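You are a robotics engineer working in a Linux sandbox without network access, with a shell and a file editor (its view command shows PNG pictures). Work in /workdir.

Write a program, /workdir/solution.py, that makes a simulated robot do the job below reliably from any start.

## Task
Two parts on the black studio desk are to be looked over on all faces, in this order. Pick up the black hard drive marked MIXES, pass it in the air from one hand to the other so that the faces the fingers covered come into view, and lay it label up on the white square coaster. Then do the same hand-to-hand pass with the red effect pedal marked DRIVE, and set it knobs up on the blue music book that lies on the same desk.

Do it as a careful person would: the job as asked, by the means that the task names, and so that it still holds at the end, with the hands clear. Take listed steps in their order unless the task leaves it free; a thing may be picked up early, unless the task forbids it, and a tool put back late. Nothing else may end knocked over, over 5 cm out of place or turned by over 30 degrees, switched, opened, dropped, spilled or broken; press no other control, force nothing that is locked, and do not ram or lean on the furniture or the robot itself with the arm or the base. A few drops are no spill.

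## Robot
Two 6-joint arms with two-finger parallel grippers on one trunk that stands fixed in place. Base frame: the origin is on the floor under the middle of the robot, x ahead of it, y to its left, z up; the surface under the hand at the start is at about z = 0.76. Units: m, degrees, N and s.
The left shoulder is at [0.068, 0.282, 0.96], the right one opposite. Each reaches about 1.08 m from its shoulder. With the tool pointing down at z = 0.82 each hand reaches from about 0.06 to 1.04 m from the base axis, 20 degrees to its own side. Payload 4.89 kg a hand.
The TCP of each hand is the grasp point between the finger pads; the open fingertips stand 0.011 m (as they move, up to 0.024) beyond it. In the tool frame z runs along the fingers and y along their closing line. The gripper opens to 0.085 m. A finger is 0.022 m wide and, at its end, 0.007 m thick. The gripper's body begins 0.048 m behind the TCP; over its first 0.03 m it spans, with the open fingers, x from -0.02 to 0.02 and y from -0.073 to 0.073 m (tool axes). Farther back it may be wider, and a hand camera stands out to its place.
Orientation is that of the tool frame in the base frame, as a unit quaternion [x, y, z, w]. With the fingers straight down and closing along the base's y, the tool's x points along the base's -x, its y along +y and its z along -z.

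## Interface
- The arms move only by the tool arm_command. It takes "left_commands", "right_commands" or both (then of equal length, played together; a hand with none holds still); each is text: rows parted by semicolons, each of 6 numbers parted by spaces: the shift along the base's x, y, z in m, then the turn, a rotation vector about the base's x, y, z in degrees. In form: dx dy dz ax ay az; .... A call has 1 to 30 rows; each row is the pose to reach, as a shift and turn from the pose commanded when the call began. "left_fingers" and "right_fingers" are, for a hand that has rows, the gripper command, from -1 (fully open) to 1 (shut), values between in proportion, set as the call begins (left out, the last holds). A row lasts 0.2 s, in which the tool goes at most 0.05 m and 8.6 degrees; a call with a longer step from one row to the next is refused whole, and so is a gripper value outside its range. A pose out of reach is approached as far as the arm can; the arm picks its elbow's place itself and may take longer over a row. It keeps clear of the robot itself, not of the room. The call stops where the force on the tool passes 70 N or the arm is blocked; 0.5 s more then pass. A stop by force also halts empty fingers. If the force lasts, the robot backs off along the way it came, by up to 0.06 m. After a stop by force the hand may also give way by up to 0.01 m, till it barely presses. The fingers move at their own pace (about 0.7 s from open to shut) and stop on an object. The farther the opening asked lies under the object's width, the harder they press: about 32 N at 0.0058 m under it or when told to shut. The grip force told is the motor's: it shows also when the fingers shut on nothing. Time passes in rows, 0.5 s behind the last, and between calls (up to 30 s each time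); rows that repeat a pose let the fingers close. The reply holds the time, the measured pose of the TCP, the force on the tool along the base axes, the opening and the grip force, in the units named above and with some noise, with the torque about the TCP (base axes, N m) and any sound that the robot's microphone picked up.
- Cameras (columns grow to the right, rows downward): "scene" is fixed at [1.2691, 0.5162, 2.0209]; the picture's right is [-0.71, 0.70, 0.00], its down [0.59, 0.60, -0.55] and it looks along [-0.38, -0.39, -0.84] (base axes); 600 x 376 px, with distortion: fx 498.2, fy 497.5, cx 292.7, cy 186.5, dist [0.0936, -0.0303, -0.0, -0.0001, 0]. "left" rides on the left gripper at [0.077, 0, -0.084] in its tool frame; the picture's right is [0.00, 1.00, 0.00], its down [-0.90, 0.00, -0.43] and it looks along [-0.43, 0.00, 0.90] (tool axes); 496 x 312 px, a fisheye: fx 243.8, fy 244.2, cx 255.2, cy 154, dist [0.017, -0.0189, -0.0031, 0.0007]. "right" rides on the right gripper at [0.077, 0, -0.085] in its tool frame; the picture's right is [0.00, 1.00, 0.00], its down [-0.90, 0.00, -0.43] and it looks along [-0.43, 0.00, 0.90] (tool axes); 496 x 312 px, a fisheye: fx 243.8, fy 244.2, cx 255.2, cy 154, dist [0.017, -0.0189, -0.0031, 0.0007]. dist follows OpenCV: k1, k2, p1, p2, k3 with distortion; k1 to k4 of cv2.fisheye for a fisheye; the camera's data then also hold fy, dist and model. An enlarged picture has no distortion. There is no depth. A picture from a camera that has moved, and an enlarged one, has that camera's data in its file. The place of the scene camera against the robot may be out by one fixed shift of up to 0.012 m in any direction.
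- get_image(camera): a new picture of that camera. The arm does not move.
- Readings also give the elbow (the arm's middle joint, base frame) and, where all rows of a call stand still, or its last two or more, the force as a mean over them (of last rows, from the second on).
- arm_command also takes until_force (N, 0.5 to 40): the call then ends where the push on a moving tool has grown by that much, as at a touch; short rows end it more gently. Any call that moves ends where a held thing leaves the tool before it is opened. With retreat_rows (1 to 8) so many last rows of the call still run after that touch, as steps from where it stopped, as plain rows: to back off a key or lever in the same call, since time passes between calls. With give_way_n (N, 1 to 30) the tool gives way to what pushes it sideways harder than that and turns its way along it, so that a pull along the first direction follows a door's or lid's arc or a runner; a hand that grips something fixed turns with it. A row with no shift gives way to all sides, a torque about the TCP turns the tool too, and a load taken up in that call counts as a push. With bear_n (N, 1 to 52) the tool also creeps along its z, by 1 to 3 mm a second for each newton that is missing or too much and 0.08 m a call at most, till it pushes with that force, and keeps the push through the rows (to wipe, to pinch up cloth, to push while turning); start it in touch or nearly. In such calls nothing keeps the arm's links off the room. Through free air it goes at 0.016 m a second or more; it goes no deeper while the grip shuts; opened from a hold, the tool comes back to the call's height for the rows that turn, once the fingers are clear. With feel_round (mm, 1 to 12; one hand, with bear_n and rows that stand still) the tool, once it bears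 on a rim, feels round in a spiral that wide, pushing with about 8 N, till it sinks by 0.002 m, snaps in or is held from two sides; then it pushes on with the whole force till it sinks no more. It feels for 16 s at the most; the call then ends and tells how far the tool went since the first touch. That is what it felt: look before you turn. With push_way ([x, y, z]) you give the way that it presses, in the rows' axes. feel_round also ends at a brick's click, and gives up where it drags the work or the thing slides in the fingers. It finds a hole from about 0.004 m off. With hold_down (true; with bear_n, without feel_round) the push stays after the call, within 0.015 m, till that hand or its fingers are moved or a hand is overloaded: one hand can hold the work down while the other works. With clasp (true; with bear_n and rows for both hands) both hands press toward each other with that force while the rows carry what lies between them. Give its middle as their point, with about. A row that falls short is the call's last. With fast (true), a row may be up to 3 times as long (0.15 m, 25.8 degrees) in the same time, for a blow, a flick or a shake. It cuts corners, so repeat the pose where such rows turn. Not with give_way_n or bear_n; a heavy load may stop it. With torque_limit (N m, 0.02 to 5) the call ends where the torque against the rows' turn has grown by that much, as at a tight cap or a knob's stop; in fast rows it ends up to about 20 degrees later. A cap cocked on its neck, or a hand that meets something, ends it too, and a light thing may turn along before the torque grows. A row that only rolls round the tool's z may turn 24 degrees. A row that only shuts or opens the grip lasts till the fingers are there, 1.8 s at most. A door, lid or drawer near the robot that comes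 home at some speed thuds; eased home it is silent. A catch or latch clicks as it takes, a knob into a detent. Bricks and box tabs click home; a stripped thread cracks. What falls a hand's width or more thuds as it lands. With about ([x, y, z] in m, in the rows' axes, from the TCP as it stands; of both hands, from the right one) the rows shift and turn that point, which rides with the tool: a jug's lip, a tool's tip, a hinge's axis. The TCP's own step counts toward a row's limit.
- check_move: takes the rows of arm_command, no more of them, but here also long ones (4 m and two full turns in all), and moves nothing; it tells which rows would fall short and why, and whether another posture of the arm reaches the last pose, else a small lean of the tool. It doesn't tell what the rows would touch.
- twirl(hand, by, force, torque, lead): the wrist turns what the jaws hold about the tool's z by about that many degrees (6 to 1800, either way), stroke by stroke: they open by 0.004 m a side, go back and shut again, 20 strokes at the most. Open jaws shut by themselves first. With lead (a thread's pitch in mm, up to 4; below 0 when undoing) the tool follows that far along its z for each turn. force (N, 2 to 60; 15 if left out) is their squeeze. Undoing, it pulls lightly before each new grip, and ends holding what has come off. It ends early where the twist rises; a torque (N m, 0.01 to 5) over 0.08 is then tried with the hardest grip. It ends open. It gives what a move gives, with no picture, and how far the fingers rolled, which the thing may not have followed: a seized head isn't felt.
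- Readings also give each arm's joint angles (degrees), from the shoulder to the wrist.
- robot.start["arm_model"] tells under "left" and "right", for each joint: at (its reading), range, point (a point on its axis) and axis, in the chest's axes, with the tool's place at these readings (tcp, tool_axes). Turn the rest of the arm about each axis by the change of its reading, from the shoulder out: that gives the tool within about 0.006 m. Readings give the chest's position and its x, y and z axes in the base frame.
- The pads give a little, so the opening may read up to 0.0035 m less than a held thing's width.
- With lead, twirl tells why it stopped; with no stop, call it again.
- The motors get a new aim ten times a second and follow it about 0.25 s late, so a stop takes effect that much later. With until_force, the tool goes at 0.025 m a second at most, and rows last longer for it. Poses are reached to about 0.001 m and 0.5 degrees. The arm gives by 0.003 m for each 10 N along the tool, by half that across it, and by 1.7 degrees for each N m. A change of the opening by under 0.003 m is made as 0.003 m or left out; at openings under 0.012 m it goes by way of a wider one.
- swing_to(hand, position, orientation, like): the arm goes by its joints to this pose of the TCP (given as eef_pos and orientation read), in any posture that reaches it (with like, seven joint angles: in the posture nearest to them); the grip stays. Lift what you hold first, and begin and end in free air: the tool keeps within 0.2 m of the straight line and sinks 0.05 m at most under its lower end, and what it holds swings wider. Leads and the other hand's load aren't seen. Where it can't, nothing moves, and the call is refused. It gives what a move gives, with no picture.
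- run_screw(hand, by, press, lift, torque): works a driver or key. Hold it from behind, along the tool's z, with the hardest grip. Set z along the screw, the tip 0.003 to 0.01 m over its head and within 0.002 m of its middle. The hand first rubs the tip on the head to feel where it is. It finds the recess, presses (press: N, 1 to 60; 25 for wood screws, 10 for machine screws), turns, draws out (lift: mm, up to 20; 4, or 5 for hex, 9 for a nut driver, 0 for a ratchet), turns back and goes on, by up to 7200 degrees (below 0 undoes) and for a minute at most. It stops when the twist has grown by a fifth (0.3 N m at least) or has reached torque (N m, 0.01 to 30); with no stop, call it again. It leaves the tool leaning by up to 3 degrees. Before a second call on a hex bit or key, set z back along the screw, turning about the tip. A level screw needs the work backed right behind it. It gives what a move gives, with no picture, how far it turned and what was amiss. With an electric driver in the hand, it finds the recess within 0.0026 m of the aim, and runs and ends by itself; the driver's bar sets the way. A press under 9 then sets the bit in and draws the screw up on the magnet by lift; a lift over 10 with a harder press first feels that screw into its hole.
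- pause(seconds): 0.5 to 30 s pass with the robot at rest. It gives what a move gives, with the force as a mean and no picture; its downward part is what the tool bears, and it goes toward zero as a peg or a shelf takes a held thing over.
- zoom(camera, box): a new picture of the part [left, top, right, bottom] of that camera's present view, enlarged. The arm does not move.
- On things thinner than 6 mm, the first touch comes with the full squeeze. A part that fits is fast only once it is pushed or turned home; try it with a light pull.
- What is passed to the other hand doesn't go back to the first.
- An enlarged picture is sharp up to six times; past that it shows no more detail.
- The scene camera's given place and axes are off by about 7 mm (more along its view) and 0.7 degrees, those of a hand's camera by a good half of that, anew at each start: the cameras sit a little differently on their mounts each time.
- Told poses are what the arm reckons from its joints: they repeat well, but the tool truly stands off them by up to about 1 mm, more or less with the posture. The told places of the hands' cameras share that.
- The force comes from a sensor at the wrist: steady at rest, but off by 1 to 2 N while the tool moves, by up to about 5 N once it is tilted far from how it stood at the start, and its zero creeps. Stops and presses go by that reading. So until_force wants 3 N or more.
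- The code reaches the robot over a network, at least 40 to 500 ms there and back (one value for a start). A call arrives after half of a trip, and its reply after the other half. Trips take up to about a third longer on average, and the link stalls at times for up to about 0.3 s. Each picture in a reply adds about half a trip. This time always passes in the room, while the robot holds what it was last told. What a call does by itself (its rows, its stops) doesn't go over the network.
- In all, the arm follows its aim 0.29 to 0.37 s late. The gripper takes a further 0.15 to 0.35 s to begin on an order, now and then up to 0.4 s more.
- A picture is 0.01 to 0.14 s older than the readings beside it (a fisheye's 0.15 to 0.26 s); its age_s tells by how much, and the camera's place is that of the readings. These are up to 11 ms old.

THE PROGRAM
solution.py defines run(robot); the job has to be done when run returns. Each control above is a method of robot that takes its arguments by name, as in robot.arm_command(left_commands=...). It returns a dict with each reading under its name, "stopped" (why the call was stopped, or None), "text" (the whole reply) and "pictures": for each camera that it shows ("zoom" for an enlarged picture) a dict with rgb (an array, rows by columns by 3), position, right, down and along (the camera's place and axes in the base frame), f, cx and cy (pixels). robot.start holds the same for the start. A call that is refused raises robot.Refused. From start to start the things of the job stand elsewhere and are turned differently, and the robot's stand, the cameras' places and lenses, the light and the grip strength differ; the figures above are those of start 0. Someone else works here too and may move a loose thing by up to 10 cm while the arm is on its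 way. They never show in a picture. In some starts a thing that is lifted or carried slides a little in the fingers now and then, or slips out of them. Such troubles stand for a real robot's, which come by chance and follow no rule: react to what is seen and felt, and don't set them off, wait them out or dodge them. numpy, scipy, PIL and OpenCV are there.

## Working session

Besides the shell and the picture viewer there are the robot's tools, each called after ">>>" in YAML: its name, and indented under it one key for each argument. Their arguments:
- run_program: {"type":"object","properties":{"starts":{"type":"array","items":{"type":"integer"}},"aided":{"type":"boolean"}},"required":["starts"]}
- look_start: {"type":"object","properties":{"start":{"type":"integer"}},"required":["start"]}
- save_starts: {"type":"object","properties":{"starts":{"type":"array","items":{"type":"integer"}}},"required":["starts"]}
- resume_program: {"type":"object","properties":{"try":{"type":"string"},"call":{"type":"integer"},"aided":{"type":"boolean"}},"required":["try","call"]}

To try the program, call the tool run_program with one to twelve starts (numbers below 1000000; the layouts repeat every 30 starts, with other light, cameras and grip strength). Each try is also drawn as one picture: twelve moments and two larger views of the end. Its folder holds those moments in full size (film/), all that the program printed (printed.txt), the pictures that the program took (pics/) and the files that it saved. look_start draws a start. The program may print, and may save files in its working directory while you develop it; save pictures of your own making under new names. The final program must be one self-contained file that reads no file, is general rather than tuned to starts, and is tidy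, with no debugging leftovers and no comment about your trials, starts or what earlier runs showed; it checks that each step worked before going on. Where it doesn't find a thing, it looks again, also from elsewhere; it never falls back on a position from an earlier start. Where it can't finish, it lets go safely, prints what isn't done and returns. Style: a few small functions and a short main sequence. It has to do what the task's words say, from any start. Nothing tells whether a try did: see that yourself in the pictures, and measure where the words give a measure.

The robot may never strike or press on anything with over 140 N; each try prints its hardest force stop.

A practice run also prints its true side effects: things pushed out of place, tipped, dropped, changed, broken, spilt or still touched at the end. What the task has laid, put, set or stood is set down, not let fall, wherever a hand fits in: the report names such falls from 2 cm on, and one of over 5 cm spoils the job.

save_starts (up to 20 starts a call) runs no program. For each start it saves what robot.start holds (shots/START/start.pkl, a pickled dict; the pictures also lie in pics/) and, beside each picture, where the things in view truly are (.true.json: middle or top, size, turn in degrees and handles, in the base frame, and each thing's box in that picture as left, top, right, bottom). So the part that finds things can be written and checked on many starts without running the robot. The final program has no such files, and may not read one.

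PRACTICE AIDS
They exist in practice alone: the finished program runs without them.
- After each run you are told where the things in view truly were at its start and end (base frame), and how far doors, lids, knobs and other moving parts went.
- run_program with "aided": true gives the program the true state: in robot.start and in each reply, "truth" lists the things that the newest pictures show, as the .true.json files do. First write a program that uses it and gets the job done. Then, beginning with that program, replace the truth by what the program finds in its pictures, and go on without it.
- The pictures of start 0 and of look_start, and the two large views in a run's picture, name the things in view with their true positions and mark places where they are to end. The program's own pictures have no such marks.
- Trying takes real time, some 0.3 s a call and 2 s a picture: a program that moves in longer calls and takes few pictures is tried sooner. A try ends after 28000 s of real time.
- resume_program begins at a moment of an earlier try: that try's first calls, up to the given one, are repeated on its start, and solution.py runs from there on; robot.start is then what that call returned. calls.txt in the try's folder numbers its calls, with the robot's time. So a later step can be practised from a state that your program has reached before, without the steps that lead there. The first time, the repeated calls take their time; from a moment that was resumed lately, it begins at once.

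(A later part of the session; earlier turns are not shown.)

View /workdir/my/m.png

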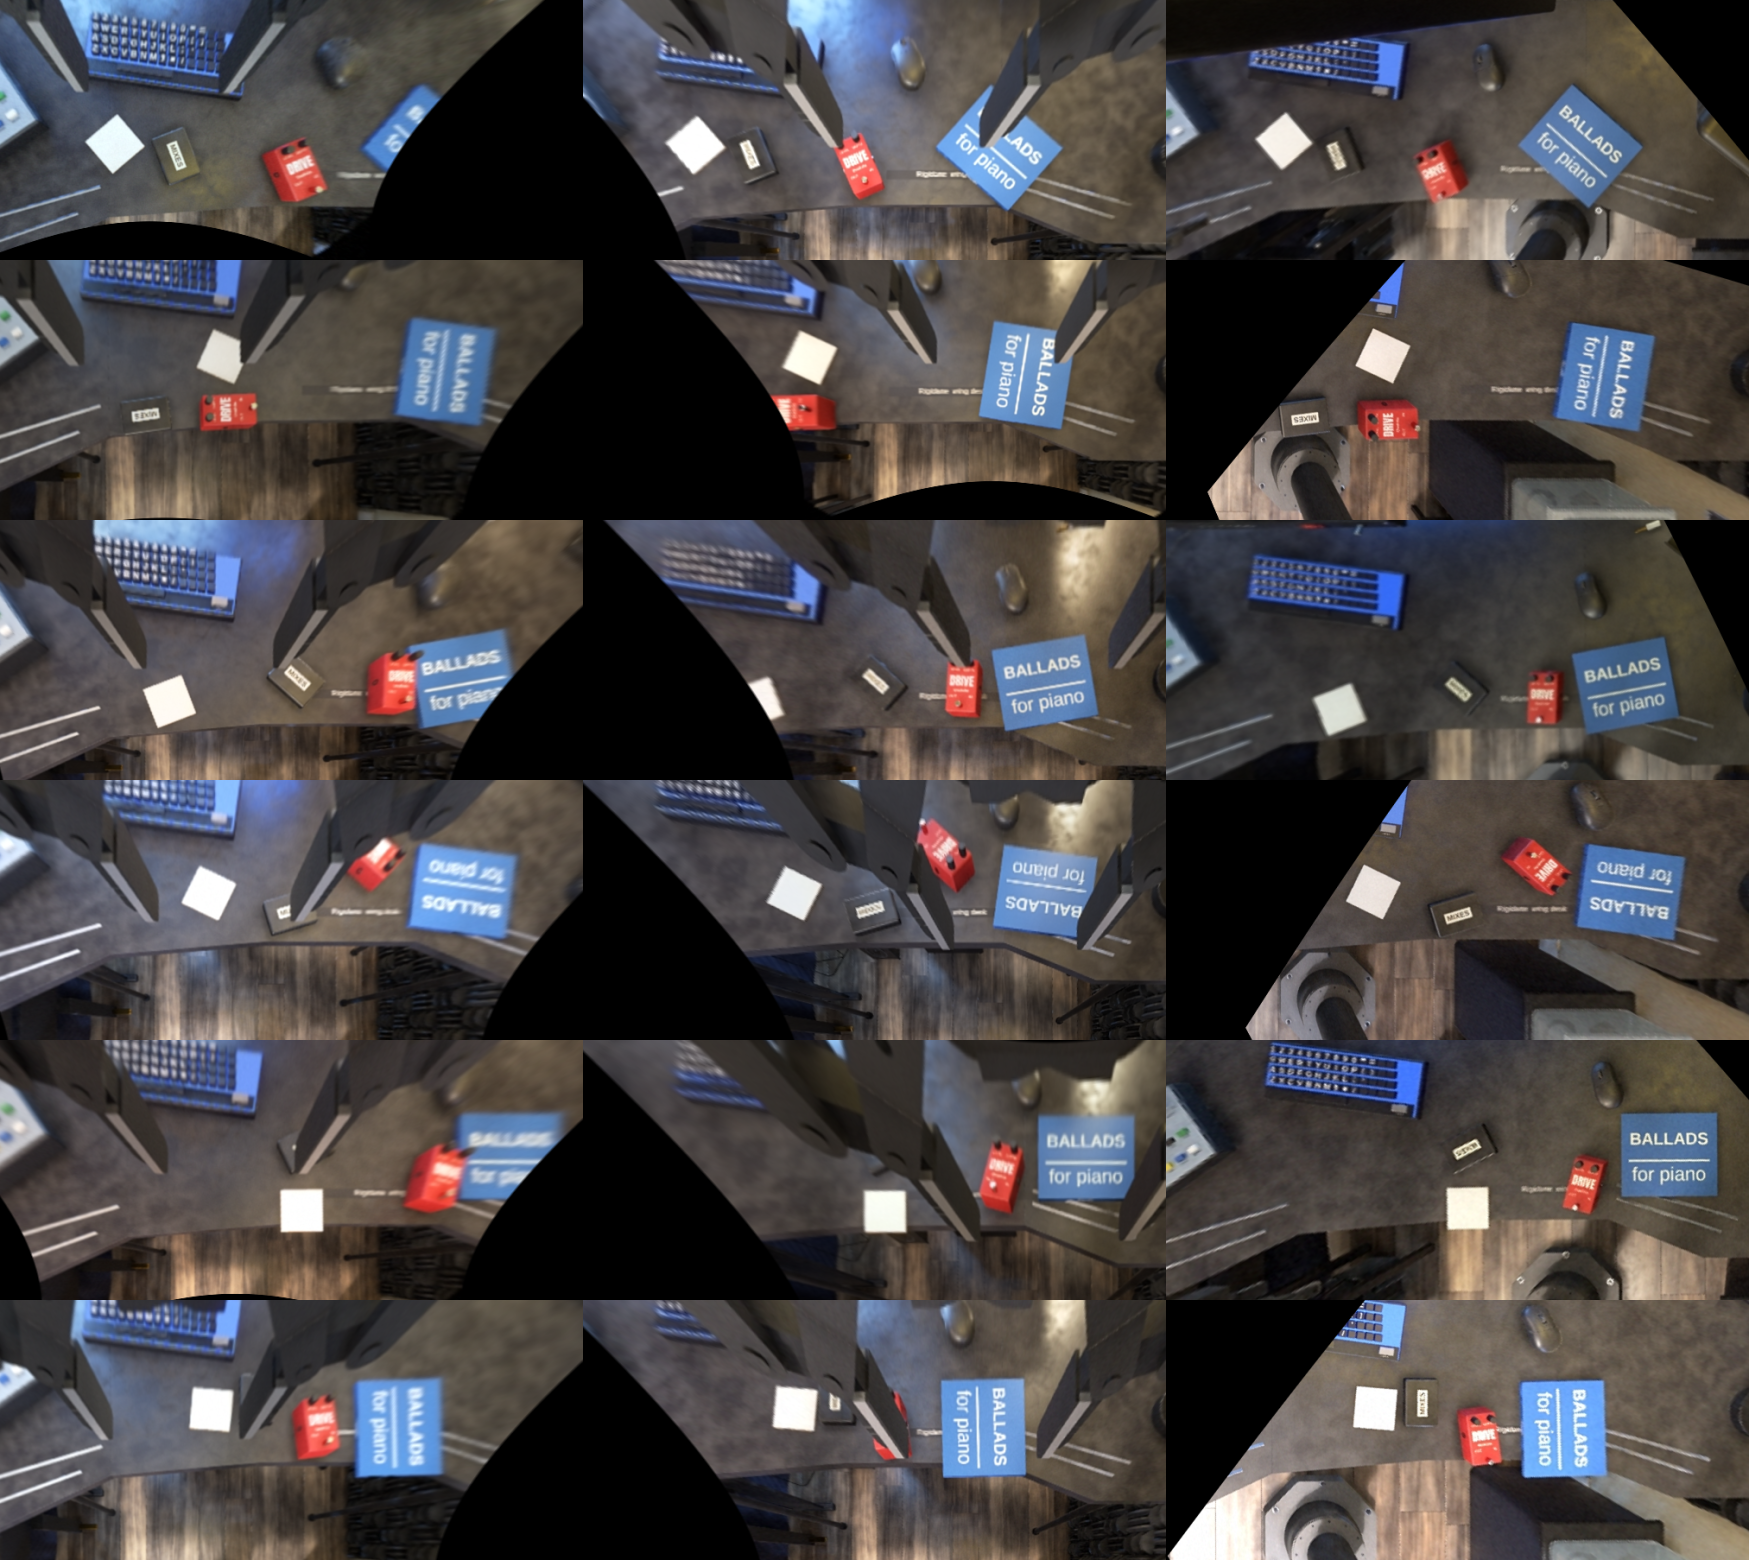

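```bash
cd /workdir && ls && cat proto1.py && cat rect.py && cat lsall.py && cat mont.py && cat pr.sh
```

```text
lsall.py
meas.py
mont.py
my
pics
pr.sh
proto1.py
rect.py
runs
sheet.py
shots
solution.py
start0
import numpy as np, itertools
from scipy.spatial.transform import Rotation as Rot

DESK=0.76
UP=np.array([0,0,1.])
SIDE={'left':1,'right':-1}
OTHER={'left':'right','right':'left'}
def T(R=np.eye(3),p=(0,0,0)):
    M=np.eye(4); M[:3,:3]=R; M[:3,3]=p; return M
def sh(x=0,y=0,z=0): return T(p=(x,y,z))
def rot(ax,d): return T(Rot.from_euler(ax,d,degrees=True).as_matrix())
inv=np.linalg.inv
def tip(w): return -0.033+np.sqrt(0.0575**2-(w/2-0.0057)**2)
def posture(hand,M):
    s=SIDE[hand]; x,z=M[:3,0],M[:3,2]
    w=M[:3,3]-0.242*z-[0.06,0.42*s,0.96]
    a=np.arctan2(w[1],w[0])+s*np.arcsin(min(1,0.134/np.hypot(w[0],w[1])))
    m=np.array([-np.sin(a),np.cos(a),0]); t=np.cross(z,m); t/=np.linalg.norm(t)
    k=w-0.1*t+0.134*s*m
    return np.linalg.norm(k),np.degrees(np.arccos(-s*z@m)),np.degrees(np.arctan2(s*z@np.cross(t,x),-x@t)),k[2]+0.96
def strain(hand,M):
    r,q5,q6,h=posture(hand,M)
    if r>0.808 or not 20<q5<160 or abs(q6)>165 or h<DESK+0.065: return np.inf
    return max(0,r-0.76)*40+(q6/150)**4+((q5-90)/70)**4

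class Bot:
    def __init__(s,robot): s.r=robot; s.last=robot.start
    def pose(s,h): return T(Rot.from_quat(s.last[h+'_orientation']).as_matrix(),s.last[h+'_eef_pos'])
    def call(s,**kw):
        s.last=s.r.arm_command(**kw); L=s.last
        print('t=%.1f'%L['clock'],'stop',L['stopped'],*['| %s %s w=%.4f g=%.0f F=%s T=%s'%(h[0],L[h+'_eef_pos'],L[h+'_gripper_width'],L[h+'_grip_force'],L[h+'_wrist_force'],L[h+'_ft_torque']) for h in SIDE if h+'_commands' in kw])
        extra=[l for l in L['text'].split('\n') if not l.startswith(('left_','right_','chest','clock','left joints','right joints'))]
        if extra and not L['stopped']: print('   EXTRA',extra)
        return L
    def path(s,h,G,step,turn):
        A=s.pose(h); ax=np.cross(A[:3,2],G[:3,2]); ang=np.arctan2(np.linalg.norm(ax),A[:3,2]@G[:3,2]); ax=ax/(np.linalg.norm(ax)+1e-12)*ang
        D=(Rot.from_rotvec(ax).as_matrix()@A[:3,:3]).T@G[:3,:3]; roll=np.degrees(np.arctan2(D[1,0],D[0,0]))
        want=-SIDE[h]*(posture(h,G)[2]-s.last[h+'_joint angles'][6]); roll+=360*round((want-roll)/360)
        d=G[:3,3]-A[:3,3]
        n=int(max(1,np.ceil(np.linalg.norm(d)/step),np.ceil(np.hypot(np.degrees(ang),roll)/turn)))
        return [T(Rot.from_rotvec(ax*f).as_matrix()@A[:3,:3]@rot('z',roll*f)[:3,:3],A[:3,3]+d*f) for f in np.arange(1,n+1)/n]
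    def rows(s,h,P):
        A=s.pose(h)
        return ';'.join(' '.join('%.5f'%v for v in np.r_[M[:3,3]-A[:3,3],Rot.from_matrix(M[:3,:3]@A[:3,:3].T).as_rotvec(degrees=True)]) for M in P)
    def move(s,h,G,step=0.035,turn=7.5,**kw):
        P=s.path(h,G,step,turn); n=20 if step>0.005 else 30
        for i in range(0,len(P),n):
            s.call(**{h+'_commands':s.rows(h,P[i:i+n])},**kw)
            if s.last['stopped']: break
        E=inv(G)@s.pose(h); e=np.linalg.norm(E[:3,3])
        if e>0.002: print('   off by',np.round(E[:3,3],4),np.round(Rot.from_matrix(E[:3,:3]).as_rotvec(degrees=True),1))
    def fingers(s,h,w,n=5):
        s.call(**{h+'_commands':';'.join(['0 0 0 0 0 0']*n),h+'_fingers':float(np.clip(1-2*w/0.0853,-1,1))})
    def truth(s,name,pic=True):
        L=s.r.get_image(camera='scene') if pic else s.last
        t=[t for t in L['truth'] if t['name']==name]
        print('   truth',*[(x['centre'],x['yaw'],x['tilt'],x['foot_top_z']) for x in t])
        return t[0] if t else None

def pick_grip(size,end,lean,flip):
    L,W,H=size
    low=0.0025 if H<0.02 else 0.008
    b=np.radians(lean)
    corner=np.array([end*0.027,0,-H/2+low])
    R=rot('y',180+end*lean)@rot('z',flip)
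    p=np.array([end*0.025,0,-H/2+low+0.011*np.sin(b)])-R[:3,2]*tip(W)
    p[0]+=-end*np.tan(b)*0.004
    return T(R[:3,:3],p)
def take_grip(size,end,side,flip):
    L,W,H=size
    return sh(-end*0.018,side*(W/2-0.021+tip(H)),0)@rot('x',90*side)@rot('z',flip)
def tilted(size,centre,heading,side,tilt):
    L,W,H=size
    return sh(*centre)@rot('z',heading+90*side)@sh(0,-side*W/2,0)@rot('x',side*tilt)@sh(0,side*W/2,H/2)

def do(b,name,goal,size,yaw_off):
    for i in range(4):
        if once(b,name,goal,size,yaw_off): return
def once(b,name,goal,size,yaw_off):
    t=b.truth(name); g=b.truth(goal,False) or [x for x in b.r.start['truth'] if x['name']==goal][0]
    O=sh(t['centre'][0],t['centre'][1],DESK+size[2]/2)@rot('z',t['yaw']+yaw_off)
    top=np.r_[g['centre'][:2],g['foot_top_z'][1]]
    best=(np.inf,)
    for A,end,lean,fa in itertools.product(SIDE,(1,-1),(15,30,45),(0,180)):
        Bh=OTHER[A]; GA=pick_grip(size,end,lean,fa)
        if lean>30 and GA[2,0]<0: continue
        c0=strain(A,O@GA)+lean/30
        if c0>best[0]: continue
        for side,fb in itertools.product((1,-1),(0,180)):
            GB=take_grip(size,end,side,fb)
            c1,hl=min((strain(Bh,tilted(size,top,h,side,32)@GB)+abs(h)/90,h) for h in range(-60,61,10))
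            c2,hp=min((strain(A,(P:=tilted(size,(0.72,0.0,DESK+0.08),h,side,32))@GA)+strain(Bh,P@GB),h) for h in -SIDE[Bh]*np.array([60,75,90]))
            if c0+c1+c2<best[0]: best=(c0+c1+c2,A,end,lean,fa,side,fb,hl,hp)
    print('plan',best)
    _,A,end,lean,fa,side,fb,hl,hp=best; Bh=OTHER[A]
    GA=pick_grip(size,end,lean,fa); GB=take_grip(size,end,side,fb)
    b.move(Bh,sh(0.5,SIDE[Bh]*0.35,1.0)@rot('y',180))
    b.move(A,sh(z=0.1)@O@GA,**{A+'_fingers':-1})
    b.r.get_image(camera=A)
    t2=b.truth(name)
    if np.linalg.norm(np.subtract(t2['centre'],t['centre']))>0.002: return False
    b.move(A,sh(z=0.03)@O@GA,until_force=8)
    b.move(A,O@GA,step=0.004,until_force=8)
    b.fingers(A,0)
    b.truth(name)
    for z in (0.01,0.03,0.08):
        b.move(A,sh(z=z)@O@GA,step=0.01)
        b.truth(name); b.r.get_image(camera=A)
        if b.last['stopped']: return False
    P=tilted(size,(0.72,0.0,DESK+0.08),hp,side,32)
    b.move(A,P@GA)
    if b.last['stopped']: return False
    b.truth(name); print('   want',np.round(P[:3,3],4))
    b.fingers(Bh,size[2]+0.03,1)
    b.move(Bh,P@GB@sh(z=-0.09))
    b.r.get_image(camera=Bh)
    b.move(Bh,P@GB,step=0.01,until_force=8)
    b.r.get_image(camera=Bh); b.r.get_image(camera=A); b.truth(name)
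    b.fingers(Bh,0)
    b.truth(name)
    b.fingers(A,1)
    b.truth(name)
    b.move(A,P@GA@sh(z=-0.1),step=0.015)
    b.r.get_image(camera=Bh); b.r.get_image(camera=A); b.truth(name)
    b.move(A,sh(0.5,SIDE[A]*0.35,1.0)@rot('y',180))
    Lp=tilted(size,top,hl,side,32)
    b.move(Bh,sh(z=0.07)@Lp@GB)
    b.move(Bh,sh(z=0.012)@Lp@GB,step=0.015)
    b.truth(name); print('   want',np.round(Lp[:3,3]+[0,0,0.012],4))
    b.move(Bh,sh(z=-0.005)@Lp@GB,step=0.001,until_force=3)
    print('   touch at',(b.pose(Bh)[:3,3]-(Lp@GB)[:3,3]).round(4))
    b.truth(name)
    for w in (size[2]+0.015,size[2]+0.03,size[2]+0.04):
        b.fingers(Bh,w,2); b.truth(name)
    M=b.pose(Bh); w=b.last[Bh+'_gripper_width']
    low=min((M@[0,sg*(w/2+0.007),tip(w),1])[2] for sg in (1,-1))-top[2]
    print('   low',low)
    b.move(Bh,sh(z=0.002-low)@M,step=0.003); b.truth(name)
    back=-np.array([np.cos(np.radians(hl)),np.sin(np.radians(hl)),0])
    for i in range(4):
        b.move(Bh,sh(*back*0.007)@b.pose(Bh),step=0.003); b.truth(name)
    b.r.get_image(camera=Bh)
    b.move(Bh,b.pose(Bh)@sh(z=-0.04),step=0.01)
    b.fingers(Bh,1,1)
    b.move(Bh,sh(z=0.12)@b.pose(Bh))
    b.truth(name); b.truth(goal,False)
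    return True

def run(robot):
    b=Bot(robot)
    do(b,'hard drive','blank coaster',(0.11,0.078,0.015),0)
    do(b,'effect pedal','music book',(0.115,0.066,0.034),90)
import pickle,numpy as np,cv2,json
from mont import mont
def project(p,P):
    d=P-p['position']; x,y,z=d@p['right'],d@p['down'],np.maximum(d@p['along'],1e-6)
    x,y=x/z,y/z; r=np.hypot(x,y)+1e-12; k=p.get('dist',np.zeros(5))
    if p.get('model')=='fisheye':
        t=np.arctan(r); s=t*(1+k[0]*t**2+k[1]*t**4+k[2]*t**6+k[3]*t**8)/r
    else: s=1+k[0]*r**2+k[1]*r**4
    return p['cx']+p['f']*x*s,p['cy']+p.get('fy',p['f'])*y*s
def top(p,z=0.76,res=0.002):
    X,Y=np.meshgrid(np.arange(1.05,0.45,-res),np.arange(0.6,-0.75,-res),indexing='ij')
    u,v=project(p,np.stack([X,Y,X*0+z],-1))
    return cv2.remap(p['rgb'],u.astype('f4'),v.astype('f4'),cv2.INTER_LINEAR)
if __name__=='__main__':
    ims=[]
    for s in (1,4,8,12,16,19):
        d=pickle.load(open(f'shots/{s}/start.pkl','rb'))
        for c in ('left','right','scene'): ims.append(top(d['pictures'][c])[...,::-1])
    mont(ims,'my/m.png',3,260)
import pickle,json,numpy as np,glob,os
for s in range(30):
    if not os.path.exists(f'shots/{s}/start.pkl'): continue
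    d=pickle.load(open(f'shots/{s}/start.pkl','rb'))
    T={}
    for c in ['scene','left','right']:
        for t in json.load(open(f'shots/{s}/pics/000_{c}.true.json'))['things']:
            T.setdefault(t['name'],t)
    print(s,'L',d['left_eef_pos'],'R',d['right_eef_pos'],'chest',d['chest position'],'scene',d['pictures']['scene']['position'],d['pictures']['scene']['rgb'].shape,d['pictures']['left']['rgb'].shape,d['pictures']['left']['model'])
    for n,t in T.items():
        if 'size' in t: print('    ',n,t['centre'],t['size'],t['yaw'],t['foot_top_z'])
        else: print('    ',n,t['centre'])
import sys,cv2,numpy as np
def mont(files,out,cols=3,h=None,label=True):
    ims=[cv2.imread(f) if isinstance(f,str) else f for f in files]
    if h: ims=[cv2.resize(i,(int(i.shape[1]*h/i.shape[0]),h),interpolation=cv2.INTER_AREA if i.shape[0]>h else cv2.INTER_CUBIC) for i in ims]
    H=max(i.shape[0] for i in ims); W=max(i.shape[1] for i in ims)
    rows=(len(ims)+cols-1)//cols
    o=np.zeros((rows*H,cols*W,3),np.uint8)
    for k,i in enumerate(ims):
        r,c=divmod(k,cols); o[r*H:r*H+i.shape[0],c*W:c*W+i.shape[1]]=i
        if label and isinstance(files[k],str): cv2.putText(o,files[k].split('/')[-1][:-4],(c*W+4,r*H+14),0,0.45,(0,255,255),1)
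    cv2.imwrite(out,o)
if __name__=='__main__':
    mont(sys.argv[4:],sys.argv[1],int(sys.argv[2]),int(sys.argv[3]) or None)
#!/bin/bash
sed -E "s/\[\{'name': '([a-z ]*)', 'centre'/\1/; s/'size': \[[^]]*\], //; s/'foot_top_z'/z/; s/stop None //; s/'//g" $1/printed.txt
```

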